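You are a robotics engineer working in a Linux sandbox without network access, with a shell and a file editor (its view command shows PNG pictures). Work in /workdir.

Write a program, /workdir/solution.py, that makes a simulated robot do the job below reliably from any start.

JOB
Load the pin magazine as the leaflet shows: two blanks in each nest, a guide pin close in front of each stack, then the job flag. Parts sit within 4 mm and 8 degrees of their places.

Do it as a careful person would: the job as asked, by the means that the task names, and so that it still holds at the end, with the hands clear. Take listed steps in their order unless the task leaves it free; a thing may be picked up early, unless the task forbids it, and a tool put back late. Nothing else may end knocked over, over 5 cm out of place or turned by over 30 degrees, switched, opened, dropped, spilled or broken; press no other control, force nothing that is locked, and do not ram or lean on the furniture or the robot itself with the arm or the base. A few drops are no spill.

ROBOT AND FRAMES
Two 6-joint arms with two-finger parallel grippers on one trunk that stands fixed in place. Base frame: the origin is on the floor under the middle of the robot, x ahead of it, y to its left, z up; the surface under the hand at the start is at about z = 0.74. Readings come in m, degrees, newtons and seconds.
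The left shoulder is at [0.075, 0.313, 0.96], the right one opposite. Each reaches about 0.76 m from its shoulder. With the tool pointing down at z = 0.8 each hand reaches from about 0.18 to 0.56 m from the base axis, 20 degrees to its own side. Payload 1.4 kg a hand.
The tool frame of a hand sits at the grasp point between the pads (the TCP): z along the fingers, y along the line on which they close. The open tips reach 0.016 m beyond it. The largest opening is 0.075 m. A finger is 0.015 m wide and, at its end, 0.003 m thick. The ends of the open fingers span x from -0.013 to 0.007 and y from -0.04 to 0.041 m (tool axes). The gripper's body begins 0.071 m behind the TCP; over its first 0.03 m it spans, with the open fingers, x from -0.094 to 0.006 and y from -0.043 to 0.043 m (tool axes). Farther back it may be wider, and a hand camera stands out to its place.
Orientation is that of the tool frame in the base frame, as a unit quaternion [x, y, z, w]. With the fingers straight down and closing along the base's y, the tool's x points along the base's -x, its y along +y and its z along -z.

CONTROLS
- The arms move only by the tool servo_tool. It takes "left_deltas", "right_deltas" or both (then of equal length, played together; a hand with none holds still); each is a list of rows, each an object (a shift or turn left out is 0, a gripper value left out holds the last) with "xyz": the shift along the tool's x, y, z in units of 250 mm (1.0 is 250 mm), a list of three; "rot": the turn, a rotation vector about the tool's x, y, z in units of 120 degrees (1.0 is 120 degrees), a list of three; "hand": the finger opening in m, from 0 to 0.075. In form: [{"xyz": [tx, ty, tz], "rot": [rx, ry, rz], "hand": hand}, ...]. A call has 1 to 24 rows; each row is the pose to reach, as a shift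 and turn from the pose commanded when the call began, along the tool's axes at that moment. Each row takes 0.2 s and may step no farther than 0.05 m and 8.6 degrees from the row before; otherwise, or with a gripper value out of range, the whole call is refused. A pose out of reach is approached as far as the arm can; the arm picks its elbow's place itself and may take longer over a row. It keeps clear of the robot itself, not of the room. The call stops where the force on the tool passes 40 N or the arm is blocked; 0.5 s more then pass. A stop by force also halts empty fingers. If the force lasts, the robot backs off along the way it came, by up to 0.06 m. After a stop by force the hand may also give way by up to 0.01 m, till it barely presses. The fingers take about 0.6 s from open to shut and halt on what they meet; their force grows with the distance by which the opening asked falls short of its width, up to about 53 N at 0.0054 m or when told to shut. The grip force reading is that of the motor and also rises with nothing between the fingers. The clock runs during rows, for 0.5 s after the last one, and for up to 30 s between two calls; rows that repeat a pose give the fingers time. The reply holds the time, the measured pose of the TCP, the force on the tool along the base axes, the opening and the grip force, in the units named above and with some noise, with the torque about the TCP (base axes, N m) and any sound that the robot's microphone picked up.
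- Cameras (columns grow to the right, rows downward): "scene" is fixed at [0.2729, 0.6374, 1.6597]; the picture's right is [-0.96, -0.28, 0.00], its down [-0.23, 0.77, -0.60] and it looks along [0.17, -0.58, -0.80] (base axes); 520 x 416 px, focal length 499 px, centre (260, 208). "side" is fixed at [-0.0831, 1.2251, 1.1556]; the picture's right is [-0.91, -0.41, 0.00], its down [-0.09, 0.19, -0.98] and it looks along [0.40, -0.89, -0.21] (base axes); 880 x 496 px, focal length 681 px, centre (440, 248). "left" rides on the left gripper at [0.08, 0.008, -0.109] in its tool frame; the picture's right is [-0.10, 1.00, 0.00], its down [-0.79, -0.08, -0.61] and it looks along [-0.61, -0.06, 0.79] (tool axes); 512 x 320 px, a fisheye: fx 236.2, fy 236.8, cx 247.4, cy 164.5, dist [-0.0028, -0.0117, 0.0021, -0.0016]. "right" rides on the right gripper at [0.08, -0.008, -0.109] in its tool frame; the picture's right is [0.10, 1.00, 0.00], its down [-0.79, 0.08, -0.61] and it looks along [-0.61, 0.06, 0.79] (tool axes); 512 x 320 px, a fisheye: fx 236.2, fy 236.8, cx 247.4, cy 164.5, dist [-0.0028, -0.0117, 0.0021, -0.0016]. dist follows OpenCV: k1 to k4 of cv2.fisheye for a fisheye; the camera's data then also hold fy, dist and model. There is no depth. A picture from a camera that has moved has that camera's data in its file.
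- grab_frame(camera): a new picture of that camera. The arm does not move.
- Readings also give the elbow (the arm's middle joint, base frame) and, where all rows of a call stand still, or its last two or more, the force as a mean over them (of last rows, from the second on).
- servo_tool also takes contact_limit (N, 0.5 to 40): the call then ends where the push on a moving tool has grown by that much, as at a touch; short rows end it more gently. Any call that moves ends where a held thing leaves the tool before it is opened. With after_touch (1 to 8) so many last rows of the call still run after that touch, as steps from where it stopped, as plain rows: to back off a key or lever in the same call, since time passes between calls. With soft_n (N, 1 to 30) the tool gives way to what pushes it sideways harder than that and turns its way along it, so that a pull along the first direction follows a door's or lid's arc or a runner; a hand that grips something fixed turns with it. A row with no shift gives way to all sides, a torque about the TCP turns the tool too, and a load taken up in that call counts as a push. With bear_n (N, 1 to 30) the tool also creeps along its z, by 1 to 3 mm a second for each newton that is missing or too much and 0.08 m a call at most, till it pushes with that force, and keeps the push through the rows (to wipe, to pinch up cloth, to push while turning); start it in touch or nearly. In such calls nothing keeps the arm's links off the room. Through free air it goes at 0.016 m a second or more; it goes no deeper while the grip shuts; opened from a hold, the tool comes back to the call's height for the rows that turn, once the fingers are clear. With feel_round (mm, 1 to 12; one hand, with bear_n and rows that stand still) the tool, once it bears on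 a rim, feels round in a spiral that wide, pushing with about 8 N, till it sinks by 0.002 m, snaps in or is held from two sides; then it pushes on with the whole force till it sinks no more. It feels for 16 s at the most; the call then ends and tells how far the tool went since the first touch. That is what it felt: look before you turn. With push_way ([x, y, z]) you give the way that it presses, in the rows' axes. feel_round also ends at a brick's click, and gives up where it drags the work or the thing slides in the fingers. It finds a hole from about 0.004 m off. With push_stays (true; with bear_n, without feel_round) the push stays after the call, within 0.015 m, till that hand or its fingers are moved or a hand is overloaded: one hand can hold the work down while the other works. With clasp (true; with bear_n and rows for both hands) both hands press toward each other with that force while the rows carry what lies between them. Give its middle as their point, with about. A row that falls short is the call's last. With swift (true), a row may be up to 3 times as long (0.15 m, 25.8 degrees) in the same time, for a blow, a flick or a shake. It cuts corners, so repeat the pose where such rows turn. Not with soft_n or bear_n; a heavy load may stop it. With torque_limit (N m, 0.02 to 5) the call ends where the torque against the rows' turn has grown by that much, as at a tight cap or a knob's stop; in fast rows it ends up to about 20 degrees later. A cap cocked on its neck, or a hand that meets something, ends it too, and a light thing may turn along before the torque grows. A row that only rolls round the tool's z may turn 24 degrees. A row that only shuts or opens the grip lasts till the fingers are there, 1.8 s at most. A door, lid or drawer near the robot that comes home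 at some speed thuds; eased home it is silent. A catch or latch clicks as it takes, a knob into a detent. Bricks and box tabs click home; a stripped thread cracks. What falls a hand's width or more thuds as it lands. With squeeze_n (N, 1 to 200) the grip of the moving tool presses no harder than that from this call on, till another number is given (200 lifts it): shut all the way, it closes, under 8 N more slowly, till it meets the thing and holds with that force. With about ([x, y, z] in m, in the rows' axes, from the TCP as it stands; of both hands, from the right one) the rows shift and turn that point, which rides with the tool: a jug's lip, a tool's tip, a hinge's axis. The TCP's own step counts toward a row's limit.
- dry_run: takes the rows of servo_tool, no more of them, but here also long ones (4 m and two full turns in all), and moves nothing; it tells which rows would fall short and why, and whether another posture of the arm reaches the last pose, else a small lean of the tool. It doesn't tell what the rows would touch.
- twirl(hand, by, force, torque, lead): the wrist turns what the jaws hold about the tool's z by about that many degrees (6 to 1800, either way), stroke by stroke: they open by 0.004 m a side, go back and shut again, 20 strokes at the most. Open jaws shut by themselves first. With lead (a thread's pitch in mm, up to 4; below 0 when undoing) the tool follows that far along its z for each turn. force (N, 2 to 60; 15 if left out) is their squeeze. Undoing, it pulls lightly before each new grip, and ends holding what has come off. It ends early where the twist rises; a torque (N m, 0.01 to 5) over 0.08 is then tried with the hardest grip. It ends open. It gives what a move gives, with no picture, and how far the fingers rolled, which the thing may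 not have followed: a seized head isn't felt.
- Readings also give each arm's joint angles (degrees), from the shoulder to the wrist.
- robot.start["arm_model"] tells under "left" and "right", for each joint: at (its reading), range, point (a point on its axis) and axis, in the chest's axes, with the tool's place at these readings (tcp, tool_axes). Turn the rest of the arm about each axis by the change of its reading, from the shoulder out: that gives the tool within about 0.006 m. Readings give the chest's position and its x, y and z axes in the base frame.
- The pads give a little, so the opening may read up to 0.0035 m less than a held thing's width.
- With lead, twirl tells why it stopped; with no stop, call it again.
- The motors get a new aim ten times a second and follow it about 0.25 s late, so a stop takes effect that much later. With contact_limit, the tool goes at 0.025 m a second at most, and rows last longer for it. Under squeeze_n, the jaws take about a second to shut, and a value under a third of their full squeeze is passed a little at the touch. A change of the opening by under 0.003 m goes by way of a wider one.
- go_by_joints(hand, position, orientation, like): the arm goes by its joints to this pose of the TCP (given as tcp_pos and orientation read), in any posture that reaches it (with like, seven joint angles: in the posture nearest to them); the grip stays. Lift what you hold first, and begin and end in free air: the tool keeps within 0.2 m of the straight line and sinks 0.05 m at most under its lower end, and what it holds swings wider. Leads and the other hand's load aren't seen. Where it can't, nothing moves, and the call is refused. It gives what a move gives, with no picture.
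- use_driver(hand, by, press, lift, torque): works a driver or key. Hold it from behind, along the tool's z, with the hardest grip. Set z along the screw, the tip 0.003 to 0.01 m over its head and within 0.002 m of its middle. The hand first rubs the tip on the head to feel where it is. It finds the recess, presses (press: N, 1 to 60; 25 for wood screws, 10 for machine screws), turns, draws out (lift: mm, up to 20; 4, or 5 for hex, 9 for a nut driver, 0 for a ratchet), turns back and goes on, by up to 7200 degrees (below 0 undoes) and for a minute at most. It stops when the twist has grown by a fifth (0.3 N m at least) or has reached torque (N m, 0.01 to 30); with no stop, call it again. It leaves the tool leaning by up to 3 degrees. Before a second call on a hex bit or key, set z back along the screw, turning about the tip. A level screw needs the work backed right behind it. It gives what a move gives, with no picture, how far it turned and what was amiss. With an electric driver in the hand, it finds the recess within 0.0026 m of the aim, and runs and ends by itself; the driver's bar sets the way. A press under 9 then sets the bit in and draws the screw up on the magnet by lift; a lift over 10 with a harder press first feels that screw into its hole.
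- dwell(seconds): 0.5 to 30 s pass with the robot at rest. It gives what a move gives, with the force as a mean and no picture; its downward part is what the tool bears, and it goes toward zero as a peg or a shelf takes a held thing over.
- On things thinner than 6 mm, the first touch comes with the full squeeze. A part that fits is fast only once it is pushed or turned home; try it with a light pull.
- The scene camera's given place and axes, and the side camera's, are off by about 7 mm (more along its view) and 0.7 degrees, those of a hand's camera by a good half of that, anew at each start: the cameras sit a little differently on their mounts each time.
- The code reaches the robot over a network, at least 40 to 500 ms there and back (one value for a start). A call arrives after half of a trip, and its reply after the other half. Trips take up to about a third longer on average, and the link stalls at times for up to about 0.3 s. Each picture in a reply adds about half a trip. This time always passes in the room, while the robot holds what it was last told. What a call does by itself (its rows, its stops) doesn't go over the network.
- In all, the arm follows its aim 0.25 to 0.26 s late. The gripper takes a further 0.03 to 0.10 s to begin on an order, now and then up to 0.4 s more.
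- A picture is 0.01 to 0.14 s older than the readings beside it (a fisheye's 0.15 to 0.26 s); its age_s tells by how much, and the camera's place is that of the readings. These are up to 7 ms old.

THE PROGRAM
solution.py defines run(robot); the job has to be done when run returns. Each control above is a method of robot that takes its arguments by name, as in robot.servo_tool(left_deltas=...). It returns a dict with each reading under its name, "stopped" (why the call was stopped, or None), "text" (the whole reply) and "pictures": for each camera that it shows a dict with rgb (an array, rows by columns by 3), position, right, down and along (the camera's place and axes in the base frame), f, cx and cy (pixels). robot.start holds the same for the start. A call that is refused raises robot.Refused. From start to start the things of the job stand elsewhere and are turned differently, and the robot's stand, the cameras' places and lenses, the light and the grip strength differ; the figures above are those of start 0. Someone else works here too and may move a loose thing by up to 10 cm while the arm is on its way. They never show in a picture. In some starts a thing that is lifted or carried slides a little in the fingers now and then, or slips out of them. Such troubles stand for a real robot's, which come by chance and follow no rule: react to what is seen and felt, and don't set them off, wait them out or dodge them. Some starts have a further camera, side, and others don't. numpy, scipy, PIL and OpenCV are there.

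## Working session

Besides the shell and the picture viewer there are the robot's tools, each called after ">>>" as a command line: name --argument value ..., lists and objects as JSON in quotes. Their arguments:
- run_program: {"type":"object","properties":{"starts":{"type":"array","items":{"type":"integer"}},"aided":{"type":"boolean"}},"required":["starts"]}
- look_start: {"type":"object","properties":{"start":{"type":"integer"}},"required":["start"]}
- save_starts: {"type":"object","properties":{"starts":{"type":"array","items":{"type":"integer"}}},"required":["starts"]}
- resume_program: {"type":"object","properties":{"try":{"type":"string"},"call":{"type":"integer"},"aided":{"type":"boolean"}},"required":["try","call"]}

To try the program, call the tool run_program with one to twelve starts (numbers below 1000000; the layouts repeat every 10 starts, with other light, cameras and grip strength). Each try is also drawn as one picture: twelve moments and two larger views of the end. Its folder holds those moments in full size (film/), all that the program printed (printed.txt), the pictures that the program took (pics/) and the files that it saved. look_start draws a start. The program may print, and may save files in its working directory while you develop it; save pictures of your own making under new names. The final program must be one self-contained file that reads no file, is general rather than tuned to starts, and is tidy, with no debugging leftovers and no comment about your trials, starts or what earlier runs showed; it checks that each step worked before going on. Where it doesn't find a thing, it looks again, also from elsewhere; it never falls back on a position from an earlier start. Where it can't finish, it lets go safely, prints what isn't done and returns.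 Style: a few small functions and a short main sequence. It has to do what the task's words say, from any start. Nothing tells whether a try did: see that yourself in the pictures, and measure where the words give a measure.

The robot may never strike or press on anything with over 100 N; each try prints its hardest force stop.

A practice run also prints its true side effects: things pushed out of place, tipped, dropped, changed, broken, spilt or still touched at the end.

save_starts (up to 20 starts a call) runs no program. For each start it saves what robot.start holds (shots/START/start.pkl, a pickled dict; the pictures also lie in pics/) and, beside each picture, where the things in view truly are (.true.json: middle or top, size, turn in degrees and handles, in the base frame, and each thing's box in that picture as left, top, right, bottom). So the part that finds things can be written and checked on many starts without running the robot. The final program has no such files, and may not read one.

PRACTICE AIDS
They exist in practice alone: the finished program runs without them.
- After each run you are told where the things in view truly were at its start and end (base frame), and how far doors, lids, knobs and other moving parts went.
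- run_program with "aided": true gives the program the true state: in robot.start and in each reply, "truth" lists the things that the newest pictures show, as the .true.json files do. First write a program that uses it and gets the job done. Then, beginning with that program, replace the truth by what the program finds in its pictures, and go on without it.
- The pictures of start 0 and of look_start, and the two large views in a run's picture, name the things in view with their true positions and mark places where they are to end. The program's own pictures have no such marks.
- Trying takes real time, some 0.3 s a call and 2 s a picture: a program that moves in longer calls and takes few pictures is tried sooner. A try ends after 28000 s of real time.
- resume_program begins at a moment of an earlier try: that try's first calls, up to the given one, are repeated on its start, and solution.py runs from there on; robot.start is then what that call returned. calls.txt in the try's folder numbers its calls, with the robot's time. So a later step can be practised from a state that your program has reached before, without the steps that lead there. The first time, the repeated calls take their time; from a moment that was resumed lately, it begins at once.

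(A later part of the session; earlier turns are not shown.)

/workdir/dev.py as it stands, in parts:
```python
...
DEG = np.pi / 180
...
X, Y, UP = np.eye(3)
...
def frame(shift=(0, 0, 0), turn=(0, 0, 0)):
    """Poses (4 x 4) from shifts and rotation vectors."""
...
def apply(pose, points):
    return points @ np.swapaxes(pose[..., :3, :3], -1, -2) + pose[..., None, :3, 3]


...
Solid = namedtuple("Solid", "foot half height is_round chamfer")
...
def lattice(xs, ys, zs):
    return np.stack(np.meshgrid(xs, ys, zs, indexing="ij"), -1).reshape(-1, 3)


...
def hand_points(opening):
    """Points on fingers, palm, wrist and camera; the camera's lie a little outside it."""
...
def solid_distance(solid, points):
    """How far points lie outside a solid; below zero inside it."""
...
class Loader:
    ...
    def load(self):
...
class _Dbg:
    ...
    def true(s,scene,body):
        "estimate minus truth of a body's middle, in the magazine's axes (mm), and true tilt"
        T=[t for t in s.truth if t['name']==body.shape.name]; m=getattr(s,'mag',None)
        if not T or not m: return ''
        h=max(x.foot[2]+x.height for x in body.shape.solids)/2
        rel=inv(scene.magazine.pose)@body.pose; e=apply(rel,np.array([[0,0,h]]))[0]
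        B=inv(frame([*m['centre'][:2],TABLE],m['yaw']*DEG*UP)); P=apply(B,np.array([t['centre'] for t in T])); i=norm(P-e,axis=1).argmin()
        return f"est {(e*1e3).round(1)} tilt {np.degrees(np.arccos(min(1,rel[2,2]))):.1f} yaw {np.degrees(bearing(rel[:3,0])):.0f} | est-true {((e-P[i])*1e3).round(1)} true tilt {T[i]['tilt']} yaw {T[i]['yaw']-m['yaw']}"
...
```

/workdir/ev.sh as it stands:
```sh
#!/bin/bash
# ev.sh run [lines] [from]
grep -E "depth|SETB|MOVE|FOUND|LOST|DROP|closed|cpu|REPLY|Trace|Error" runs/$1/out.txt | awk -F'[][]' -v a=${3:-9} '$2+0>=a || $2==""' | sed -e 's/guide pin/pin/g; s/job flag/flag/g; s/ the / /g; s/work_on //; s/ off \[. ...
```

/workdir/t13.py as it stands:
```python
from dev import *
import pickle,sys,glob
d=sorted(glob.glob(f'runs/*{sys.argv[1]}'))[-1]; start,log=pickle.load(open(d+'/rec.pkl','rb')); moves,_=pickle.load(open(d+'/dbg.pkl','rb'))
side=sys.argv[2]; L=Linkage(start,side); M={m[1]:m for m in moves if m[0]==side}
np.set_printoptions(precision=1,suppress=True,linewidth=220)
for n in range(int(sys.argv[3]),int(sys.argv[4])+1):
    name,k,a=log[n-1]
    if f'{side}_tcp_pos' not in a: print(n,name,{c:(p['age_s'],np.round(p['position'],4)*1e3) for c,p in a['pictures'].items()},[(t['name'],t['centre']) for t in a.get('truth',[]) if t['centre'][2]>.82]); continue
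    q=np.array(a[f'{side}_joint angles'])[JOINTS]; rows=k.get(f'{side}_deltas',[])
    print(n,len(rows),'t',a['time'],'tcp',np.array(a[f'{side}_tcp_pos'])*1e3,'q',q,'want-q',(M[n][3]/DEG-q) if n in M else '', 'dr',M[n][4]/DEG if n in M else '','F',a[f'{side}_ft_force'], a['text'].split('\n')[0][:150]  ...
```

>>> run_program --starts '[80,81,82,83,84,85,86,87,88,89]' --aided true

```text
start 80: the program ran to its end; ended at 710 s after 416 calls; force stops 0; side effects: none; picture: runs/033_start80/film.png
truly, at the start (base frame, m): pin magazine middle [0.453, 0.08, 0.789], turned -69.0 degrees; large blank middle [0.347, -0.154, 0.756], turned -89.0 degrees; large blank middle [0.539, -0.378, 0.756], turned 132.0 degrees; small blank middle [0.431, -0.25, 0.756], turned -41.0 degrees; small blank middle [0.661, -0.157, 0.756], turned 79.0 degrees; small blank middle [0.532, -0.142, 0.756], turned 10.0 degrees; small blank middle [0.337, -0.222, 0.756], turned -26.0 degrees; large blank middle [0.651, -0.268, 0.756], turned -142.0 degrees; large blank middle [0.518, -0.238, 0.756], turned 46.0 degrees; guide pin middle [0.578, 0.416, 0.792], turned -121.0 degrees; guide pin middle [0.555, 0.377, 0.792], turned -121.0 degrees; guide pin middle [0.532, 0.338, 0.792], turned -121.0 degrees; guide pin middle [0.621, 0.39, 0.792], turned -121.0 degrees; job flag middle [0.574, 0.313, 0.781], turned -121.0 degrees; pin rack middle [0.576, 0.364, 0.753], turned -121.0 degrees
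truly, at the end (base frame, m): pin magazine middle [0.453, 0.08, 0.789], turned -69.0 degrees; large blank middle [0.416, 0.205, 0.78], turned -8.0 degrees; large blank middle [0.416, 0.204, 0.812], turned 163.0 degrees; small blank middle [0.487, 0.048, 0.812], turned 20.0 degrees; small blank middle [0.487, 0.048, 0.78], turned 104.0 degrees; small blank middle [0.455, 0.128, 0.78], turned 22.0 degrees; small blank middle [0.454, 0.129, 0.812], turned 63.0 degrees; large blank middle [0.51, -0.036, 0.78], turned -122.0 degrees; large blank middle [0.51, -0.036, 0.812], turned 64.0 degrees; guide pin middle [0.463, 0.038, 0.792], turned -108.0 degrees; guide pin middle [0.432, 0.119, 0.792], turned -108.0 degrees; guide pin middle [0.386, 0.193, 0.792], turned -99.0 degrees; guide pin middle [0.48, -0.047, 0.792], turned -119.0 degrees; job flag middle [0.42, 0.068, 0.781], turned -68.0 degrees
Setback: the right arm stopped: stopped in row 8 (right hand): the held thing left the tool; the commanded pose is now the measured one.
Setback: the small blank is no longer between the fingers.
The magazine is loaded.

start 81: the program ran to its end; ended at 643 s after 376 calls; force stops 0; side effects: none; picture: runs/033_start81/film.png
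truly, at the start (base frame, m): pin magazine middle [0.561, -0.043, 0.789], turned -76.0 degrees; large blank middle [0.421, -0.278, 0.756], turned -76.0 degrees; large blank middle [0.625, -0.492, 0.756], turned -96.0 degrees; small blank middle [0.4, -0.381, 0.756], turned -47.0 degrees; small blank middle [0.642, -0.267, 0.756], turned -78.0 degrees; small blank middle [0.561, -0.324, 0.756], turned 21.0 degrees; small blank middle [0.462, -0.473, 0.756], turned -41.0 degrees; large blank middle [0.728, -0.387, 0.756], turned 9.0 degrees; large blank middle [0.57, -0.406, 0.756], turned 20.0 degrees; guide pin middle [0.448, 0.353, 0.792], turned -121.0 degrees; guide pin middle [0.425, 0.314, 0.792], turned -121.0 degrees; guide pin middle [0.402, 0.276, 0.792], turned -121.0 degrees; guide pin middle [0.491, 0.327, 0.792], turned -121.0 degrees; job flag middle [0.444, 0.25, 0.781], turned -121.0 degrees; pin rack middle [0.446, 0.301, 0.753], turned -121.0 degrees
truly, at the end (base frame, m): pin magazine middle [0.561, -0.043, 0.789], turned -76.0 degrees; large blank middle [0.54, 0.085, 0.812], turned -110.0 degrees; large blank middle [0.54, 0.085, 0.78], turned -51.0 degrees; small blank middle [0.591, -0.08, 0.812], turned 27.0 degrees; small blank middle [0.591, -0.08, 0.78], turned -73.0 degrees; small blank middle [0.57, 0.004, 0.812], turned 37.0 degrees; small blank middle [0.57, 0.003, 0.78], turned -6.0 degrees; large blank middle [0.603, -0.165, 0.812], turned 24.0 degrees; large blank middle [0.603, -0.166, 0.78], turned 45.0 degrees; guide pin middle [0.545, -0.003, 0.792], turned -126.0 degrees; guide pin middle [0.508, 0.077, 0.792], turned -106.0 degrees; guide pin middle [0.572, -0.173, 0.792], turned -165.0 degrees; guide pin middle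 [0.566, -0.086, 0.792], turned -146.0 degrees; job flag middle [0.527, -0.052, 0.781], turned -76.0 degrees
The magazine is loaded.

start 82: the program ran to its end; ended at 1253 s after 581 calls; force stops 0; side effects: none; picture: runs/033_start82/film.png
truly, at the start (base frame, m): pin magazine middle [0.461, -0.067, 0.789], turned -160.0 degrees; large blank middle [0.657, -0.24, 0.756], turned -127.0 degrees; large blank middle [0.614, -0.502, 0.756], turned -57.0 degrees; small blank middle [0.485, -0.282, 0.756], turned -143.0 degrees; small blank middle [0.7, -0.329, 0.756], turned -69.0 degrees; small blank middle [0.551, -0.226, 0.756], turned -48.0 degrees; small blank middle [0.538, -0.425, 0.756], turned -48.0 degrees; large blank middle [0.705, -0.412, 0.756], turned 3.0 degrees; large blank middle [0.621, -0.4, 0.756], turned 32.0 degrees; guide pin middle [0.426, 0.29, 0.792], turned -56.0 degrees; guide pin middle [0.451, 0.252, 0.792], turned -56.0 degrees; guide pin middle [0.476, 0.215, 0.792], turned -56.0 degrees; guide pin middle [0.468, 0.318, 0.792], turned -56.0 degrees; job flag middle [0.518, 0.243, 0.781], turned -56.0 degrees; pin rack middle [0.472, 0.266, 0.753], turned -56.0 degrees
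truly, at the end (base frame, m): pin magazine middle [0.461, -0.067, 0.789], turned -160.0 degrees; large blank middle [0.345, -0.123, 0.78], turned 134.0 degrees; large blank middle [0.586, -0.032, 0.78], turned -36.0 degrees; small blank middle [0.51, -0.07, 0.78], turned -32.0 degrees; small blank middle [0.427, -0.101, 0.812], turned -128.0 degrees; small blank middle [0.509, -0.071, 0.812], turned -28.0 degrees; small blank middle [0.428, -0.101, 0.78], turned -17.0 degrees; large blank middle [0.344, -0.123, 0.812], turned -36.0 degrees; large blank middle [0.587, -0.032, 0.812], turned 40.0 degrees; guide pin middle [0.5, -0.048, 0.792], turned -129.0 degrees; guide pin middle [0.333, -0.092, 0.792], turned -120.0 degrees; guide pin middle [0.575, -0.003, 0.792], turned -102.0 degrees; guide pin middle [0.419, -0.077, 0.792], turned 54.0 degrees; job flag middle [0.449, -0.035, 0.781], turned -157.0 degrees
Setback: the large blank is not where it was.
Setback: the right arm stopped: stopped in row 9 (right hand): the held thing left the tool; the commanded pose is now the measured one.
Setback: the large blank is no longer between the fingers.
Setback: the left arm stopped: stopped in row 7 (left hand): the held thing left the tool; the commanded pose is now the measured one.
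Setback: the guide pin is no longer between the fingers.
Setback: the fingers shut to 0 mm on a guide pin.
The magazine is loaded.

start 83: the program ran to its end; ended at 1163 s after 553 calls; force stops 0; side effects: none; picture: runs/033_start83/film.png
truly, at the start (base frame, m): pin magazine middle [0.53, 0.138, 0.789], turned -8.0 degrees; large blank middle [0.42, 0.013, 0.756], turned -98.0 degrees; large blank middle [0.67, -0.292, 0.756], turned -72.0 degrees; small blank middle [0.437, -0.08, 0.756], turned 37.0 degrees; small blank middle [0.719, -0.105, 0.756], turned -70.0 degrees; small blank middle [0.639, -0.06, 0.756], turned -24.0 degrees; small blank middle [0.486, -0.289, 0.756], turned 41.0 degrees; large blank middle [0.705, -0.209, 0.756], turned 21.0 degrees; large blank middle [0.525, -0.116, 0.756], turned 17.0 degrees; guide pin middle [0.5, 0.541, 0.792], turned -102.0 degrees; guide pin middle [0.49, 0.497, 0.792], turned -102.0 degrees; guide pin middle [0.481, 0.453, 0.792], turned -102.0 degrees; guide pin middle [0.549, 0.53, 0.792], turned -102.0 degrees; job flag middle [0.53, 0.442, 0.781], turned -102.0 degrees; pin rack middle [0.515, 0.492, 0.753], turned -102.0 degrees
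truly, at the end (base frame, m): pin magazine middle [0.53, 0.138, 0.789], turned -8.0 degrees; large blank middle [0.658, 0.131, 0.78], turned -17.0 degrees; large blank middle [0.404, 0.167, 0.812], turned 9.0 degrees; small blank middle [0.576, 0.151, 0.78], turned 98.0 degrees; small blank middle [0.575, 0.152, 0.812], turned -18.0 degrees; small blank middle [0.49, 0.164, 0.78], turned 37.0 degrees; small blank middle [0.49, 0.163, 0.812], turned 143.0 degrees; large blank middle [0.659, 0.13, 0.812], turned 63.0 degrees; large blank middle [0.405, 0.166, 0.78], turned 75.0 degrees; guide pin middle [0.487, 0.139, 0.792], turned -61.0 degrees; guide pin middle [0.655, 0.099, 0.792], turned -178.0 degrees; guide pin middle [0.572, 0.127, 0.792], turned 142.0 degrees; guide pin middle [0.399, 0.135, 0.792], turned 132.0 degrees; job flag middle [0.525, 0.104, 0.781], turned -8.0 degrees
Setback: the left arm stopped: stopped in row 8 (left hand): the held thing left the tool; the commanded pose is now the measured one.
Setback: the guide pin is no longer between the fingers.
The magazine is loaded.

start 84: the program ran to its end; ended at 717 s after 395 calls; force stops 0; side effects: none; picture: runs/033_start84/film.png
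truly, at the start (base frame, m): pin magazine middle [0.531, -0.073, 0.789], turned -72.0 degrees; large blank middle [0.506, -0.316, 0.756], turned -86.0 degrees; large blank middle [0.696, -0.495, 0.756], turned -178.0 degrees; small blank middle [0.433, -0.359, 0.756], turned -63.0 degrees; small blank middle [0.717, -0.265, 0.756], turned -21.0 degrees; small blank middle [0.732, -0.188, 0.756], turned -44.0 degrees; small blank middle [0.523, -0.412, 0.756], turned -21.0 degrees; large blank middle [0.797, -0.378, 0.756], turned 13.0 degrees; large blank middle [0.687, -0.419, 0.756], turned 16.0 degrees; guide pin middle [0.466, 0.303, 0.792], turned -100.0 degrees; guide pin middle [0.458, 0.259, 0.792], turned -100.0 degrees; guide pin middle [0.45, 0.214, 0.792], turned -100.0 degrees; guide pin middle [0.515, 0.294, 0.792], turned -100.0 degrees; job flag middle [0.499, 0.205, 0.781], turned -100.0 degrees; pin rack middle [0.482, 0.254, 0.753], turned -100.0 degrees
truly, at the end (base frame, m): pin magazine middle [0.531, -0.073, 0.789], turned -72.0 degrees; large blank middle [0.501, 0.052, 0.78], turned -68.0 degrees; large blank middle [0.5, 0.052, 0.812], turned -139.0 degrees; small blank middle [0.564, -0.108, 0.78], turned -5.0 degrees; small blank middle [0.303, 0.203, 0.756], turned 39.0 degrees; small blank middle [0.379, -0.148, 0.756], turned -104.0 degrees; small blank middle [0.536, -0.027, 0.78], turned 6.0 degrees; large blank middle [0.78, -0.228, 0.756], turned -24.0 degrees; large blank middle [0.582, -0.192, 0.78], turned 65.0 degrees; guide pin middle [0.466, 0.303, 0.792], turned -100.0 degrees; guide pin middle [0.458, 0.259, 0.792], turned -100.0 degrees; guide pin middle [0.45, 0.214, 0.792], turned -100.0 degrees; guide pin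 middle [0.515, 0.294, 0.792], turned -100.0 degrees; job flag middle [0.499, 0.205, 0.781], turned -100.0 degrees
Setback: the right arm stopped: stopped in row 3 (right hand): the arm was blocked (hand on something outside); the commanded pose is now the measured one.
Setback: the right arm stopped: stopped in row 3 (right hand): the arm was blocked (hand on something outside); the commanded pose is now the measured one.
Not done: the upper blank of nest 4, the upper blank of nest 2, the upper blank of nest 3, the guide pin of nest 1, the guide pin of nest 4, the guide pin of nest 2, the guide pin of nest 3, the job flag.

start 85: the program ran to its end; ended at 665 s after 406 calls; force stops 0; side effects: none; picture: runs/033_start85/film.png
truly, at the start (base frame, m): pin magazine middle [0.533, 0.086, 0.789], turned -31.0 degrees; large blank middle [0.545, -0.142, 0.756], turned -91.0 degrees; large blank middle [0.642, -0.412, 0.756], turned -124.0 degrees; small blank middle [0.439, -0.232, 0.756], turned 47.0 degrees; small blank middle [0.681, -0.096, 0.756], turned -21.0 degrees; small blank middle [0.571, -0.253, 0.756], turned -42.0 degrees; small blank middle [0.403, -0.3, 0.756], turned -18.0 degrees; large blank middle [0.751, -0.213, 0.756], turned 11.0 degrees; large blank middle [0.659, -0.314, 0.756], turned 41.0 degrees; guide pin middle [0.494, 0.42, 0.792], turned -73.0 degrees; guide pin middle [0.507, 0.377, 0.792], turned -73.0 degrees; guide pin middle [0.52, 0.334, 0.792], turned -73.0 degrees; guide pin middle [0.541, 0.434, 0.792], turned -73.0 degrees; job flag middle [0.568, 0.348, 0.781], turned -73.0 degrees; pin rack middle [0.531, 0.384, 0.753], turned -73.0 degrees
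truly, at the end (base frame, m): pin magazine middle [0.533, 0.086, 0.789], turned -31.0 degrees; large blank middle [0.429, 0.161, 0.78], turned -52.0 degrees; large blank middle [0.429, 0.161, 0.812], turned -54.0 degrees; small blank middle [0.507, 0.126, 0.812], turned 57.0 degrees; small blank middle [0.507, 0.126, 0.78], turned 19.0 degrees; small blank middle [0.581, 0.082, 0.78], turned -23.0 degrees; small blank middle [0.581, 0.081, 0.812], turned -17.0 degrees; large blank middle [0.65, 0.03, 0.812], turned 71.0 degrees; large blank middle [0.65, 0.029, 0.78], turned 92.0 degrees; guide pin middle [0.494, 0.104, 0.792], turned -31.0 degrees; guide pin middle [0.568, 0.06, 0.792], turned -50.0 degrees; guide pin middle [0.633, 0.002, 0.792], turned 179.0 degrees; guide pin middle [0.412, 0.134, 0.792], turned -30.0 degrees; job flag middle [0.515, 0.056, 0.781], turned -31.0 degrees
Setback: the right arm stopped: stopped in row 12 (right hand): the held thing left the tool; the commanded pose is now the measured one.
Setback: the large blank is no longer between the fingers.
The magazine is loaded.

start 86: the program ran to its end; ended at 673 s after 407 calls; force stops 0; side effects: none; picture: runs/033_start86/film.png
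truly, at the start (base frame, m): pin magazine middle [0.498, 0.033, 0.789], turned -108.0 degrees; large blank middle [0.392, -0.203, 0.756], turned -80.0 degrees; large blank middle [0.696, -0.389, 0.756], turned -85.0 degrees; small blank middle [0.49, -0.256, 0.756], turned -63.0 degrees; small blank middle [0.648, -0.209, 0.756], turned -56.0 degrees; small blank middle [0.579, -0.198, 0.756], turned -77.0 degrees; small blank middle [0.378, -0.276, 0.756], turned 77.0 degrees; large blank middle [0.678, -0.304, 0.756], turned 27.0 degrees; large blank middle [0.589, -0.343, 0.756], turned 13.0 degrees; guide pin middle [0.52, 0.412, 0.792], turned -98.0 degrees; guide pin middle [0.514, 0.367, 0.792], turned -98.0 degrees; guide pin middle [0.507, 0.323, 0.792], turned -98.0 degrees; guide pin middle [0.57, 0.404, 0.792], turned -98.0 degrees; job flag middle [0.556, 0.315, 0.781], turned -98.0 degrees; pin rack middle [0.538, 0.364, 0.753], turned -98.0 degrees
truly, at the end (base frame, m): pin magazine middle [0.498, 0.033, 0.789], turned -108.0 degrees; large blank middle [0.547, 0.151, 0.78], turned -38.0 degrees; large blank middle [0.549, 0.152, 0.812], turned -82.0 degrees; small blank middle [0.504, -0.014, 0.78], turned -91.0 degrees; small blank middle [0.504, -0.015, 0.812], turned -86.0 degrees; small blank middle [0.531, 0.067, 0.812], turned -114.0 degrees; small blank middle [0.531, 0.067, 0.78], turned 119.0 degrees; large blank middle [0.469, -0.093, 0.812], turned 10.0 degrees; large blank middle [0.469, -0.093, 0.78], turned -4.0 degrees; guide pin middle [0.48, -0.007, 0.792], turned -128.0 degrees; guide pin middle [0.518, 0.162, 0.792], turned -127.0 degrees; guide pin middle [0.506, 0.075, 0.792], turned -118.0 degrees; guide pin middle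 [0.438, -0.084, 0.792], turned -127.0 degrees; job flag middle [0.465, 0.044, 0.781], turned -108.0 degrees
Setback: the small blank is not where it was.
The magazine is loaded.

start 87: the program ran to its end; ended at 956 s after 547 calls; force stops 0; side effects: none; picture: runs/033_start87/film.png
truly, at the start (base frame, m): pin magazine middle [0.494, 0.183, 0.789], turned 7.0 degrees; large blank middle [0.671, -0.02, 0.756], turned -95.0 degrees; large blank middle [0.616, -0.286, 0.756], turned -92.0 degrees; small blank middle [0.462, -0.12, 0.756], turned 166.0 degrees; small blank middle [0.602, -0.006, 0.756], turned -84.0 degrees; small blank middle [0.677, -0.102, 0.756], turned -38.0 degrees; small blank middle [0.537, -0.278, 0.756], turned -20.0 degrees; large blank middle [0.733, -0.232, 0.756], turned 37.0 degrees; large blank middle [0.624, -0.194, 0.756], turned 30.0 degrees; guide pin middle [0.504, 0.473, 0.792], turned -119.0 degrees; guide pin middle [0.482, 0.434, 0.792], turned -119.0 degrees; guide pin middle [0.46, 0.395, 0.792], turned -119.0 degrees; guide pin middle [0.548, 0.449, 0.792], turned -119.0 degrees; job flag middle [0.504, 0.37, 0.781], turned -119.0 degrees; pin rack middle [0.504, 0.422, 0.753], turned -119.0 degrees
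truly, at the end (base frame, m): pin magazine middle [0.494, 0.183, 0.789], turned 7.0 degrees; large blank middle [0.621, 0.209, 0.78], turned -10.0 degrees; large blank middle [0.365, 0.178, 0.812], turned 4.0 degrees; small blank middle [0.533, 0.207, 0.812], turned -166.0 degrees; small blank middle [0.448, 0.197, 0.812], turned -8.0 degrees; small blank middle [0.449, 0.197, 0.78], turned 38.0 degrees; small blank middle [0.534, 0.207, 0.78], turned 58.0 degrees; large blank middle [0.621, 0.209, 0.812], turned 154.0 degrees; large blank middle [0.365, 0.178, 0.78], turned 117.0 degrees; guide pin middle [0.368, 0.146, 0.792], turned 137.0 degrees; guide pin middle [0.452, 0.172, 0.792], turned 137.0 degrees; guide pin middle [0.537, 0.183, 0.792], turned 146.0 degrees; guide pin middle [0.625, 0.177, 0.792], turned 146.0 degrees; job flag middle [0.498, 0.148, 0.781], turned 7.0 degrees
The magazine is loaded.

start 88: the program ran to its end; ended at 956 s after 472 calls; force stops 0; side effects: none; picture: runs/033_start88/film.png
truly, at the start (base frame, m): pin magazine middle [0.495, -0.06, 0.789], turned -153.0 degrees; large blank middle [0.385, -0.257, 0.756], turned -102.0 degrees; large blank middle [0.565, -0.432, 0.756], turned -111.0 degrees; small blank middle [0.495, -0.276, 0.756], turned 64.0 degrees; small blank middle [0.66, -0.243, 0.756], turned -37.0 degrees; small blank middle [0.555, -0.257, 0.756], turned 7.0 degrees; small blank middle [0.391, -0.338, 0.756], turned 20.0 degrees; large blank middle [0.654, -0.352, 0.756], turned -9.0 degrees; large blank middle [0.572, -0.325, 0.756], turned 1.0 degrees; guide pin middle [0.567, 0.394, 0.792], turned -101.0 degrees; guide pin middle [0.558, 0.35, 0.792], turned -101.0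 degrees; guide pin middle [0.549, 0.306, 0.792], turned -101.0 degrees; guide pin middle [0.616, 0.384, 0.792], turned -101.0 degrees; job flag middle [0.598, 0.296, 0.781], turned -101.0 degrees; pin rack middle [0.582, 0.345, 0.753], turned -101.0 degrees
truly, at the end (base frame, m): pin magazine middle [0.495, -0.06, 0.789], turned -153.0 degrees; large blank middle [0.615, -0.013, 0.78], turned -85.0 degrees; large blank middle [0.384, -0.128, 0.78], turned -154.0 degrees; small blank middle [0.465, -0.098, 0.78], turned 171.0 degrees; small blank middle [0.542, -0.059, 0.812], turned -40.0 degrees; small blank middle [0.465, -0.098, 0.812], turned 34.0 degrees; small blank middle [0.542, -0.059, 0.78], turned 17.0 degrees; large blank middle [0.615, -0.013, 0.812], turned 8.0 degrees; large blank middle [0.384, -0.128, 0.812], turned -73.0 degrees; guide pin middle [0.37, -0.099, 0.792], turned -173.0 degrees; guide pin middle [0.454, -0.075, 0.792], turned -173.0 degrees; guide pin middle [0.531, -0.037, 0.792], turned -163.0 degrees; guide pin middle [0.6, 0.016, 0.792], turned -173.0 degrees; job flag middle [0.479, -0.029, 0.781], turned -153.0 degrees
The magazine is loaded.

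start 89: the program ran to its end; ended at 617 s after 396 calls; force stops 0; side effects: none; picture: runs/033_start89/film.png
truly, at the start (base frame, m): pin magazine middle [0.502, 0.037, 0.789], turned -108.0 degrees; large blank middle [0.455, -0.21, 0.756], turned 28.0 degrees; large blank middle [0.635, -0.461, 0.756], turned -90.0 degrees; small blank middle [0.499, -0.298, 0.756], turned -58.0 degrees; small blank middle [0.645, -0.298, 0.756], turned -45.0 degrees; small blank middle [0.528, -0.192, 0.756], turned 17.0 degrees; small blank middle [0.456, -0.396, 0.756], turned -32.0 degrees; large blank middle [0.738, -0.363, 0.756], turned 13.0 degrees; large blank middle [0.602, -0.382, 0.756], turned 46.0 degrees; guide pin middle [0.479, 0.376, 0.792], turned -115.0 degrees; guide pin middle [0.46, 0.335, 0.792], turned -115.0 degrees; guide pin middle [0.441, 0.294, 0.792], turned -115.0 degrees; guide pin middle [0.524, 0.354, 0.792], turned -115.0 degrees; job flag middle [0.486, 0.273, 0.781], turned -115.0 degrees; pin rack middle [0.483, 0.324, 0.753], turned -115.0 degrees
truly, at the end (base frame, m): pin magazine middle [0.502, 0.037, 0.789], turned -108.0 degrees; large blank middle [0.553, 0.156, 0.78], turned 60.0 degrees; large blank middle [0.471, -0.089, 0.812], turned -98.0 degrees; small blank middle [0.507, -0.01, 0.78], turned -75.0 degrees; small blank middle [0.534, 0.072, 0.812], turned -64.0 degrees; small blank middle [0.535, 0.072, 0.78], turned -20.0 degrees; small blank middle [0.507, -0.01, 0.812], turned -10.0 degrees; large blank middle [0.551, 0.156, 0.812], turned 26.0 degrees; large blank middle [0.471, -0.089, 0.78], turned 38.0 degrees; guide pin middle [0.522, 0.166, 0.792], turned -148.0 degrees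; guide pin middle [0.483, -0.002, 0.792], turned -138.0 degrees; guide pin middle [0.441, -0.078, 0.792], turned -138.0 degrees; guide pin middle [0.51, 0.08, 0.792], turned -148.0 degrees; job flag middle [0.469, 0.048, 0.781], turned -109.0 degrees
The magazine is loaded.
```

```bash
cd /workdir; export OMP_NUM_THREADS=1 OPENBLAS_NUM_THREADS=1; grep -E "nudged|SETB|MOVE|LOST|closed|FOUND" runs/033_start84/out.txt | awk -F'[][]' '$2+0>120' | sed 's/  */ /g' | cut -c1-120; ./ev.sh 033_start82 60 330 | grep -v depth
```

```text
[134] MOVE the upper blank of nest 1 right 0.4 pitch 52 spin 0 tip [-0.5 0. 12. ] off [0. 0. 0.]
[143] closed 0.049 [-1.3 0.6 0.3]
[160] MOVE nudge right 15.5 pitch 78 roll 58 [-10.2 56.3 0. ]
[174] FOUND large blank est [325.5 177.6 16. ] tilt 0.0 yaw 72 | est-true [ 1.8 -0. -0. ] true tilt 0 yaw 69.0
[174] nudged [15.7 -3.9 0. ]
[174] MOVE nudge right 16.3 pitch 78 roll 77 [-17.2 54.9 0. ]
[185] FOUND large blank est [274.8 183.8 16. ] tilt 0.0 yaw 72 | est-true [ 1.4 -0.8 -0. ] true tilt 0 yaw 58.0
[185] nudged [ 7.4 -4.7 0. ]
[185] MOVE a free spot right 4.4 pitch 52 spin -20 tip [-0.5 0. 12. ] off [0. 0. 0.]
[198] closed 0.0348 [ 0.1 -1.5 0.9]
[218] MOVE nudge right 15.2 pitch 78 roll 77 [-21.2 53.5 0. ]
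[228] FOUND large blank est [225.3 188. 16. ] tilt 0.0 yaw 72 | est-true [ 1. -0.9 -0. ] true tilt 0 yaw 48.0
[228] nudged [ 9.8 -4.9 0. ]
[228] MOVE a free spot right 7.4 pitch 56 spin -120 tip [ 0.1 0. 12. ] off [0. 0. 0.]
[238] closed 0.035 [-5.5 0.3 1.6]
[258] MOVE nudge right 13.8 pitch 78 roll -58 [ -7.5 -55.6 0. ]
[273] FOUND large blank est [225.6 187.1 16. ] tilt 0.0 yaw 72 | est-true [ 1.2 -1.9 -0. ] true tilt 0 yaw 48.0
[273] nudged [ 6.5 55.1 0. ]
[273] MOVE nudge right 13.4 pitch 78 roll -58 [ -7.5 -55.6 0. ]
[286] FOUND large blank est [225.6 186.8 16. ] tilt 0.0 yaw 72 | est-true [ 1.2 -2.1 -0. ] true tilt 0 yaw 48.0
[286] nudged [ 7.3 55.3 0. ]
[286] MOVE nudge right 15.0 pitch 78 roll -77 [-14.8 -55.5 0. ]
[302] FOUND large blank est [225.5 186.7 16. ] tilt 0.0 yaw 72 | est-true [ 1.2 -2.2 -0. ] true tilt 0 yaw 48.0
[302] nudged [14.7 55.6 0. ]
[302] MOVE nudge right 13.2 pitch 78 roll -58 [ -7.6 -55.6 0. ]
[315] FOUND large blank est [225.6 187. 16. ] tilt 0.0 yaw 72 | est-true [ 1.2 -1.9 -0. ] true tilt 0 yaw 48.0
[315] nudged [ 7.8 55.5 0. ]
[315] MOVE nudge right 13.3 pitch 78 roll -58 [ -7.6 -55.6 0. ]
[328] FOUND large blank est [226.3 186.1 16. ] tilt 0.0 yaw 72 | est-true [ 1.9 -2.8 -0. ] true tilt 0 yaw 48.0
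[328] nudged [ 6.9 54.4 0. ]
[328] MOVE nudge right 13.4 pitch 78 roll -58 [ -7.6 -55.5 0. ]
[342] FOUND large blank est [226.2 186.6 16. ] tilt 0.0 yaw 72 | est-true [ 1.8 -2.3 -0. ] true tilt 0 yaw 48.0
[342] nudged [ 8. 55.7 0. ]
[342] MOVE nudge right 14.4 pitch 78 roll -77 [-14.9 -55.5 0. ]
[351] SETBACK work_on the right arm stopped: stopped in row 3 (right hand): the arm was blocked (hand on something outsi
[351] MOVE nudge right 13.3 pitch 78 roll -58 [ -7.6 -55.6 0. ]
[366] FOUND large blank est [225.9 186.9 16. ] tilt 0.0 yaw 72 | est-true [ 1.6 -2. -0. ] true tilt 0 yaw 48.0
[366] nudged [ 7.6 55.3 0. ]
[366] MOVE nudge right 13.8 pitch 78 roll -77 [-14.8 -55.5 0. ]
[382] FOUND large blank est [225.5 186.7 16. ] tilt 0.0 yaw 72 | est-true [ 1.2 -2.2 -0. ] true tilt 0 yaw 48.0
[382] nudged [14.5 55.8 0. ]
[382] MOVE nudge right 14.4 pitch 78 roll -77 [-14.8 -55.5 0. ]
[391] SETBACK work_on the right arm stopped: stopped in row 3 (right hand): the arm was blocked (hand on something outsi
[332] closed 0.0108 [-0.6 0.6 1.5]
[335] REPLY {'stopped': 'stopped in row 7 (left hand): held thing left tool; commanded pose is now measured one', 'heard': 'thud',
[335] SETBACK left arm stopped: stopped in row 7 (left hand): held thing left tool; commanded pose is now measured one
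[336] SETBACK grip pin is no longer between fingers
[376] MOVE pin of nest 1 left 1.2 pitch 45 spin 0 tip [-1.4 0. 77. ]
[384] closed 0.0108 [0.3 0.1 1.8]
[402] MOVE pin of nest 4 left 1.1 pitch 35 spin 0 tip [-2.6 0. 77. ]
[410] closed 0.0108 [-1.5 -0.5 2.1]
[429] MOVE pin of nest 2 left 1.1 pitch 35 spin 0 tip [-2.6 0. 77. ]
[437] closed 0.0108 [-0.8 0.1 1.9]
[452] FOUND pin est [-108.3 -53.8 29.8] tilt 90.0 yaw -103 | est-true [ 20.7 -32.7 -22.2] true tilt 0 yaw 58.0
[455] MOVE a free spot right 8.8 pitch 135 spin 0 tip [ 3.5 0. 55. ]
[468] closed 0.0 [2.2 1.8 0.6]
[469] SETBACK fingers shut to 0 mm on a pin
[493] FOUND pin est [-229.7 -300.3 5.9] tilt 90.0 yaw 124 | est-true [-2.5 2.2 -0.1] true tilt 90 yaw 310.0
[493] MOVE a free spot left 7.6 pitch 105 spin -180 tip [ 3.5 0. 70. ]
[503] closed 0.0108 [ 0.9 -0.8 0.2]
[517] MOVE pin of nest 3 left 1.7 pitch 56 spin 0 tip [-2.4 0. 70. ]
[526] closed 0.0108 [-1.2 -0.2 0.5]
[544] MOVE flag left 0.1 pitch 35 spin -90 tip [-0. -2.6 46. ]
[553] closed 0.0294 [-2. 0.1 1.5]
[581] cpu 221
```

```bash
cd /workdir && export OMP_NUM_THREADS=1 OPENBLAS_NUM_THREADS=1; python t13.py 033_start84 right 164 174 | cut -c1-200; python t13.py 033_start84 right 260 273 | cut -c1-200;  python ov.py 033_start84 167,174,265,273
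```

```text
164 grab_frame {'right': (0.16, array([ 695., -325.,  883.]))} []
165 6 t 279.5 tcp [ 808.6 -397.5  830.8] q [-11.7  88.8  28.7 -14.6  83.3  58.2] want-q [-0.2  0.2  0.8 -0.3 -0.   0. ] dr [ 0.1 -0.4  0.2 -0.6  0.   0.1] F [-0.2, -0.3, 1.1] time: 279.5
166 grab_frame {'right': (0.186, array([ 696.7, -323. ,  808.8]))} []
167 3 t 280.9 tcp [ 808.7 -396.8  824.4] q [-11.7  90.3  27.  -14.5  83.1  58.5] want-q [ 0.  -0.2  0.7 -0.1 -0.  -0.2] dr [ 0.  -0.3  0.6 -0.7  0.   0.2] F [-1.1, -0.4, 0.7] time: 280.9
168 9 t 283.3 tcp [ 812.5 -396.4  809.8] q [-11.3  97.8  17.1 -14.6  84.5  58.4] want-q [-0.1 -0.6  2.9  0.7 -0.2 -0. ] dr [ 0.  -0.4  0.9 -0.8  0.   0.1] F [-4.4, 0.3, 5.1] time: 283.3
169 3 t 284.4 tcp [ 801.3 -394.9  766. ] q [-11.3 101.4  14.7  -9.9  84.7  58.4] want-q [-0.  -3.   5.3 -1.9 -0.   0. ] dr [-0.  -0.7  2.  -0.5  0.   0.1] F [-1.7, -0.2, 2.3] time: 284.4
170 3 t 285.6 tcp [ 801.3 -395.3  768.1] q [-11.4 100.6  15.6  -9.7  84.5  58.2] want-q [ 0.1 -1.2  4.4 -0.2  0.1 -0. ] dr [-0.  -2.   2.  -1.4  0.   0.1] F [1.3, -1.0, -1.8] time: 285.6
171 3 t 286.8 tcp [ 801.4 -396.6  776.1] q [-11.4  97.   20.3  -9.9  84.8  58.3] want-q [ 0.   1.7 -0.3  0.2 -0.1 -0.1] dr [ 0.  -2.5  2.  -1.4  0.1  0.1] F [-0.4, -1.1, -0.5] time: 286.8
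172 13 t 290.0 tcp [ 789.7 -342.4  795.3] q [-11.4  96.5  19.4  -9.3  65.6  58.2] want-q [-0.   0.5  0.9 -0.6 -0.8  0.1] dr [ 0.  -1.7  1.9 -1.3  0.   0. ] F [0.7, -0.5, -1.1] time: 290.0
173 8 t 292.2 tcp [ 787.2 -342.1  833.9] q [-11.4  85.1  33.7 -12.   65.7  58.2] want-q [ 0.   1.4 -2.9  1.3 -0.1  0. ] dr [ 0.  -1.7  1.9 -1.3  0.   0. ] F [-1.4, 1.1, -0.7] time: 292.2
174 grab_frame {'right': (0.16, array([ 657.1, -303.2,  823.8]))} [('leaflet', [0.865, 0.094, 0.873])]
260 3 t 458.3 tcp [ 793.8 -214.3  902. ] q [  9.   69.2  51.1 -16.2  87.2 -60.6] want-q  dr  F [-5.9, 0.0, 1.7] time: 458.3
261 grab_frame {'right': (0.185, array([ 696.6, -309.7,  896.1]))} [('leaflet', [0.865, 0.094, 0.873])]
262 7 t 460.5 tcp [ 795.3 -212.2  822. ] q [  9.2  80.3  47.8 -24.3  87.3 -60.5] want-q [-0.1 -0.1  0.6 -0.6  0.2  0. ] dr [ 0.1  0.1  0.1 -0.9 -0.1 -0.1] F [-5.5, -1.0, 2.7] time: 460.5
263 grab_frame {'right': (0.184, array([ 698.3, -307.7,  815.8]))} [('leaflet', [0.865, 0.094, 0.873])]
264 9 t 463.1 tcp [ 797.9 -211.   807. ] q [  9.2  84.3  45.2 -27.8  87.3 -60.5] want-q [ 0.1  1.1 -0.4  1.3  0.2  0.1] dr [ 0.   0.1  0.4 -1.1 -0.  -0.1] F [-5.7, -1.1, 3.0] time: 463.1
265 3 t 464.3 tcp [ 797.8 -209.6  806.5] q [  9.3  84.4  45.  -27.9  87.1 -60.6] want-q [-0.   0.9  0.2  1.  -0.1  0.1] dr [ 0.1  0.6  0.2 -0.5  0.1 -0.1] F [-9.7, -1.9, 5.6] time: 464.3
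266 3 t 465.5 tcp [ 798.7 -210.2  806.8] q [  9.2  84.7  44.5 -27.8  87.1 -60.6] want-q [0.1 0.6 0.6 1.  0.  0. ] dr [ 0.   1.   0.3 -0.1  0.  -0.1] F [-5.8, 0.0, 3.5] time: 465.5
267 3 t 466.7 tcp [ 799.4 -209.8  805.7] q [  9.3  85.2  43.5 -27.   87.2 -60.6] want-q [-0.   0.2  1.   1.  -0.1  0. ] dr [ 0.   1.2  0.5  0.4  0.  -0.1] F [-5.9, -0.4, 4.3] time: 466.7
268 13 t 469.9 tcp [ 789.2 -268.1  811.4] q [  9.2  85.   43.6 -27.2 106.9 -60.6] want-q [ 0.1  0.1 -0.   0.2  0.3  0. ] dr [ 0.   1.4  0.9  0.9  0.  -0.1] F [0.2, -0.5, 1.7] time: 469.9
269 8 t 472.1 tcp [ 782.1 -270.   819.9] q [  9.1  80.3  48.5 -24.1 106.9 -60.6] want-q [ 0.1 -1.9 -0.7 -0.6  0.  -0. ] dr [ 0.   1.4  0.9  0.9  0.  -0.1] F [4.8, 0.3, -2.6] time: 472.1
270 grab_frame {'right': (0.185, array([ 659.4, -329.1,  820.7]))} [('leaflet', [0.865, 0.094, 0.873])]
271 7 t 479.1 tcp [ 779.9 -270.8  888.1] q [  9.1  70.3  51.2 -14.9 106.9 -60.6] want-q [ 0.  -1.4 -0.1 -0.4 -0.  -0. ] dr [ 0.   0.5  0.6  0.6  0.  -0.1] F [-1.9, -0.6, -1.5] time: 479.1
272 18 t 483.3 tcp [ 665.9 -279.4  874. ] q [ 1.7 71.6 18.9 57.5 89.2  0.4] want-q [-0.  -1.7  1.1 -1.6 -0.3 -0.1] dr [ 0.1 -0.1  0.6  0.7 -0.   0. ] F [3.2, 0.4, -0.5] time: 483.3
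273 grab_frame {'right': (0.156, array([ 539.8, -292.2,  924.3]))} [('leaflet', [0.865, 0.094, 0.873])]
```

View /workdir/v/a.png

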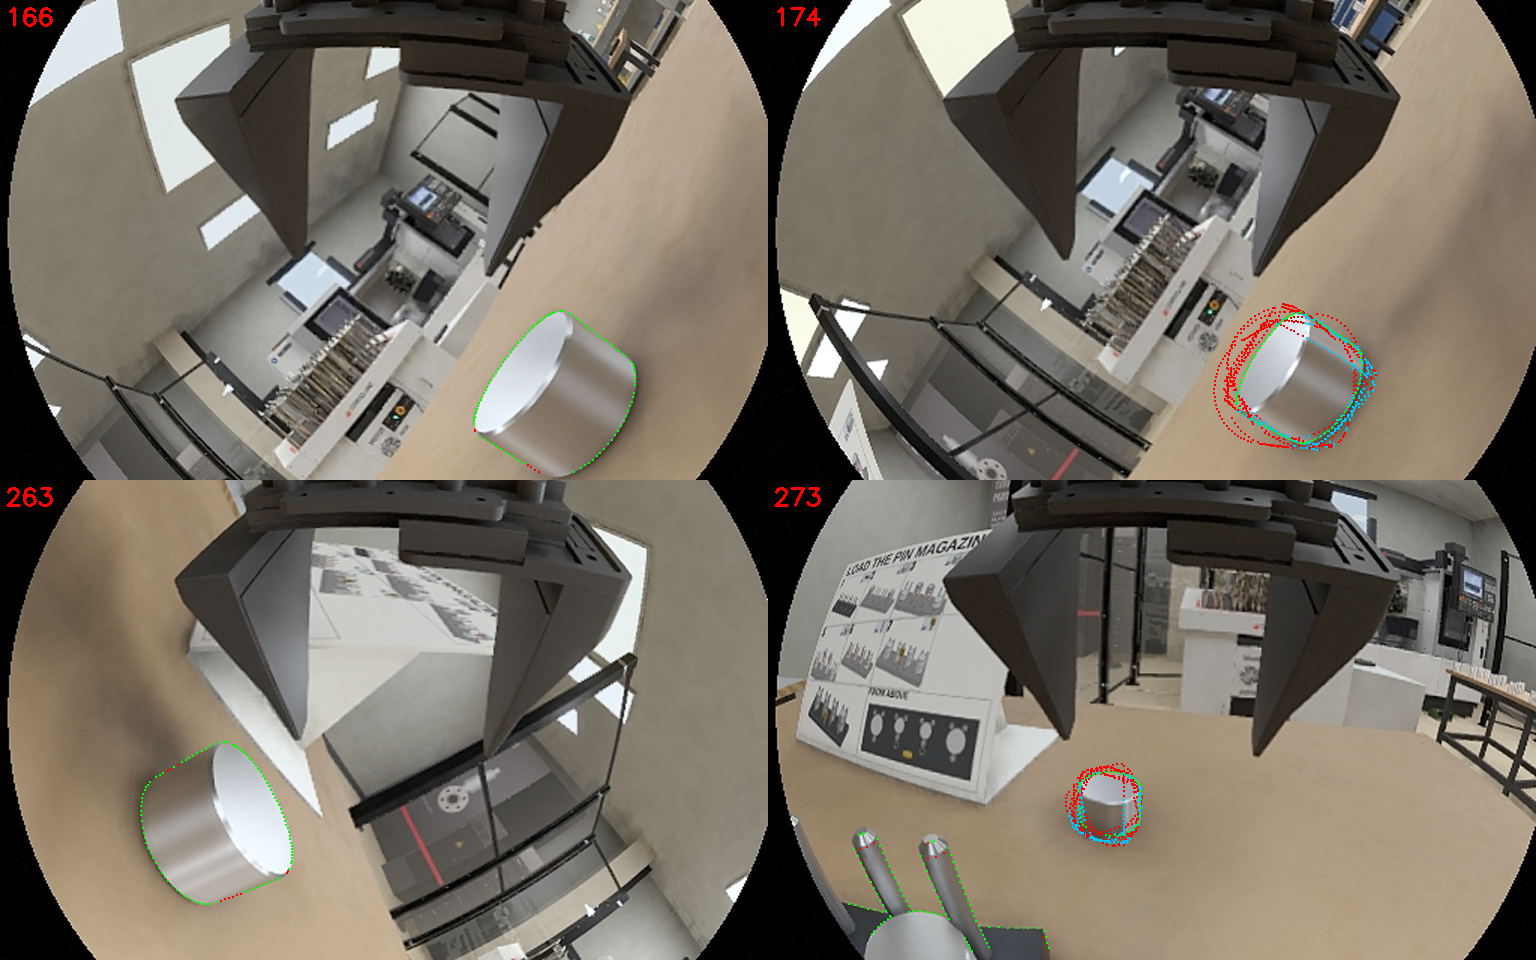

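```bash
cd /workdir && export OMP_NUM_THREADS=1 OPENBLAS_NUM_THREADS=1; python - <<'E'
import json,glob,cv2,numpy as np
ims=[]
for s in range(10):
    T={}
    for f in glob.glob(f'shots/{s}/pics/*.true.json'):
        for t in json.load(open(f))['things']:
            if not any(k in t['name'] for k in('blank','guide','flag')): T[t['name']]=t
    print(s,{k:(t['centre'],t['yaw'])+((t.get('size'),) if s==0 else ()) for k,t in T.items() if 'pin' not in k})
    ims.append(cv2.resize(cv2.imread(f'shots/{s}/pics/000_scene.png'),None,fx=.75,fy=.75,interpolation=cv2.INTER_AREA))
cv2.imwrite('v/a.png',np.vstack([np.hstack(ims[:4]),np.hstack(ims[4:8]),np.hstack(ims[8:]+ims[:2])]))
E
```

```text
0 {}
1 {}
2 {}
3 {}
4 {}
5 {}
6 {}
7 {}
8 {}
9 {}
```

View /workdir/v/a.png

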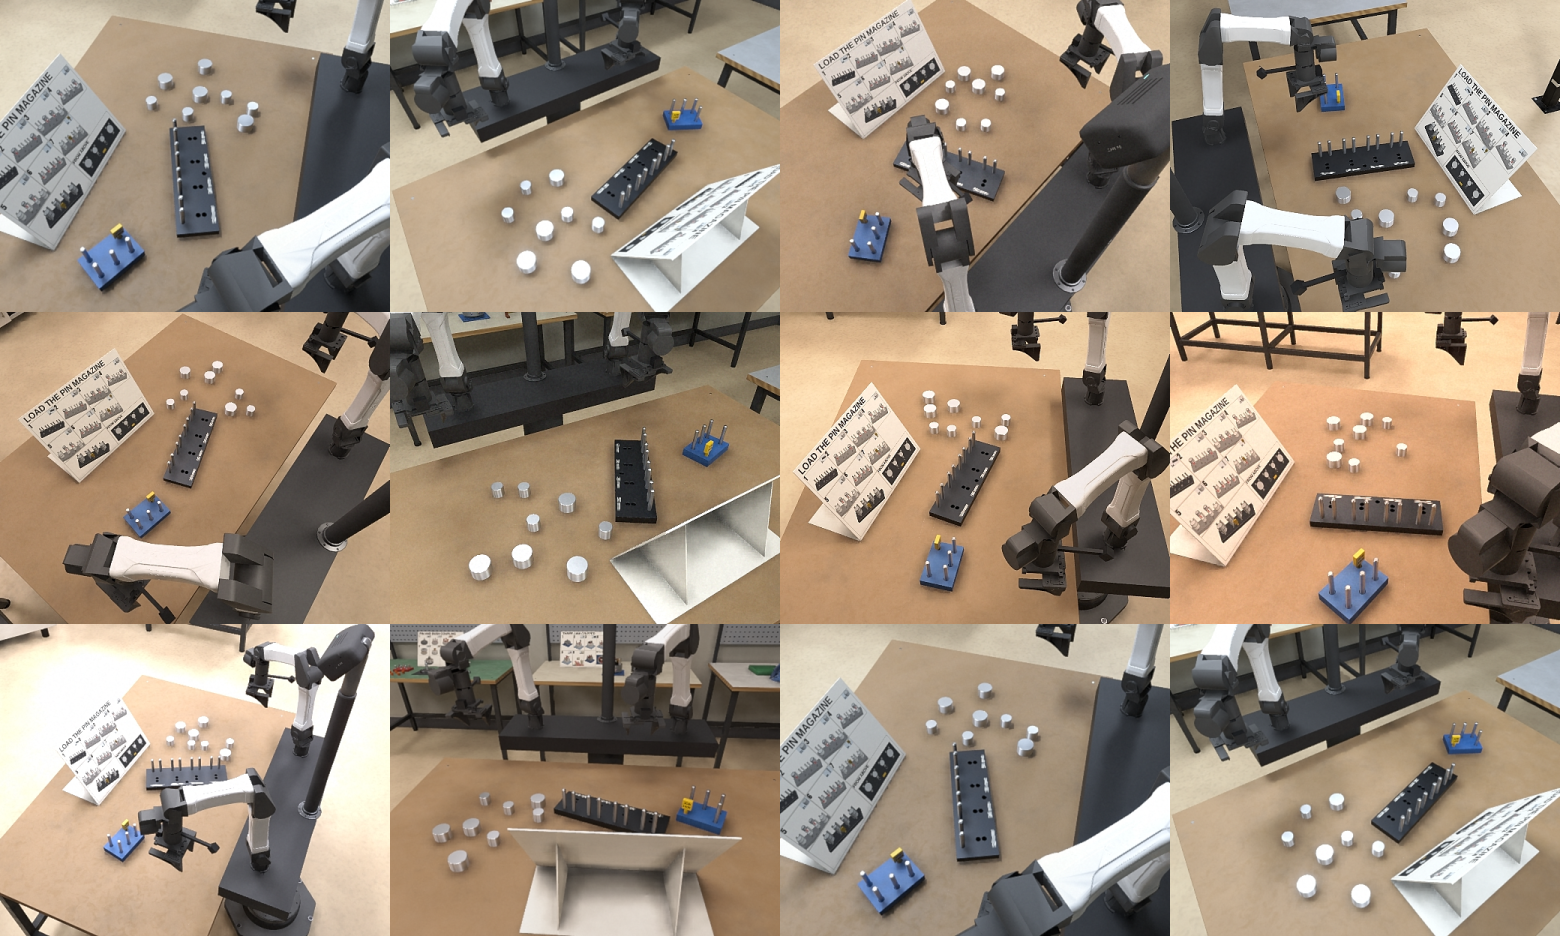

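```bash
cd /workdir && export OMP_NUM_THREADS=1 OPENBLAS_NUM_THREADS=1; cat > t39.py <<'E'
from dev import *
import pickle,sys,glob
np.set_printoptions(precision=3,suppress=True,linewidth=200)
for d in sorted(glob.glob(f'runs/{sys.argv[1]}*')):
    start,log=pickle.load(open(d+'/rec.pkl','rb'))
    T=[t for _,_,a in log for t in a.get('truth',[]) if 'leaf' in t['name']]
    if not T: print(d,'none'); continue
    t=T[0]; P=frame(t['centre'],t['yaw']*DEG*UP); best=(9,)
    size=np.array(t['size']); sol=Solid(np.array([0,0,-size[2]/2]),size[:2]/2,size[2],False,None)
    for n,(_,_,a) in enumerate(log):
        for s in('left','right'):
            if s+'_tcp_pos' in a:
                T_=frame(a[s+'_tcp_pos'],Rotation.from_quat(a[s+'_orientation']).as_rotvec())
                p=apply(inv(P)@T_,hand_points(.06)); dd=solid_distance(sol,p)
                best=min(best,(round(dd.min(),3),n+1,s,p[dd.argmin()].round(3).tolist()))
    c=apply(P,lattice([-size[0]/2,size[0]/2],[-size[1]/2,size[1]/2],[0]))[:,:2]
    print(d[-2:],t['centre'],t['yaw'],t['size'],T[-1]['centre']==t['centre'],c[np.argsort(c[:,0])[:2]].ravel(),best)
E
python t39.py 033
```

```text
80 [0.811, 0.17, 0.873] -93.0 [0.42, 0.193, 0.265] True [ 0.704 -0.035  0.726  0.385] (np.float64(0.044), 294, 'left', [-0.156, -0.141, 0.089])
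81 [0.825, -0.079, 0.873] -89.0 [0.42, 0.193, 0.265] True [ 0.725  0.129  0.732 -0.291] (np.float64(0.038), 157, 'right', [0.248, -0.095, 0.036])
82 [0.868, -0.168, 0.873] -89.0 [0.42, 0.193, 0.265] True [ 0.768  0.04   0.775 -0.38 ] (np.float64(0.031), 244, 'right', [0.188, -0.127, 0.104])
83 [0.884, 0.032, 0.873] -86.0 [0.42, 0.193, 0.265] True [ 0.773  0.235  0.802 -0.184] (np.float64(0.053), 365, 'right', [0.178, -0.15, 0.03])
84 [0.865, 0.094, 0.873] -92.0 [0.42, 0.193, 0.265] True [ 0.761 -0.113  0.776  0.307] (np.float64(0.021), 293, 'right', [0.227, -0.109, 0.016])
85 [0.844, 0.086, 0.873] -88.0 [0.42, 0.193, 0.265] True [ 0.74   0.293  0.755 -0.127] (np.float64(0.035), 159, 'right', [0.241, -0.113, 0.011])
86 [0.835, 0.07, 0.873] -106.0 [0.42, 0.193, 0.265] True [ 0.684 -0.105  0.8    0.298] (np.float64(0.06), 223, 'right', [0.269, -0.108, 0.054])
87 [0.91, 0.207, 0.873] -93.0 [0.42, 0.193, 0.265] True [0.803 0.002 0.825 0.422] (np.float64(0.102), 59, 'left', [0.195, -0.199, 0.131])
88 [0.856, 0.003, 0.873] -94.0 [0.42, 0.193, 0.265] True [ 0.745 -0.2    0.774  0.219] (np.float64(0.05), 220, 'right', [0.224, -0.145, 0.117])
89 [0.811, 0.058, 0.873] -88.0 [0.42, 0.193, 0.265] True [ 0.707  0.265  0.722 -0.155] (np.float64(0.077), 31, 'left', [-0.067, -0.164, 0.169])
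```

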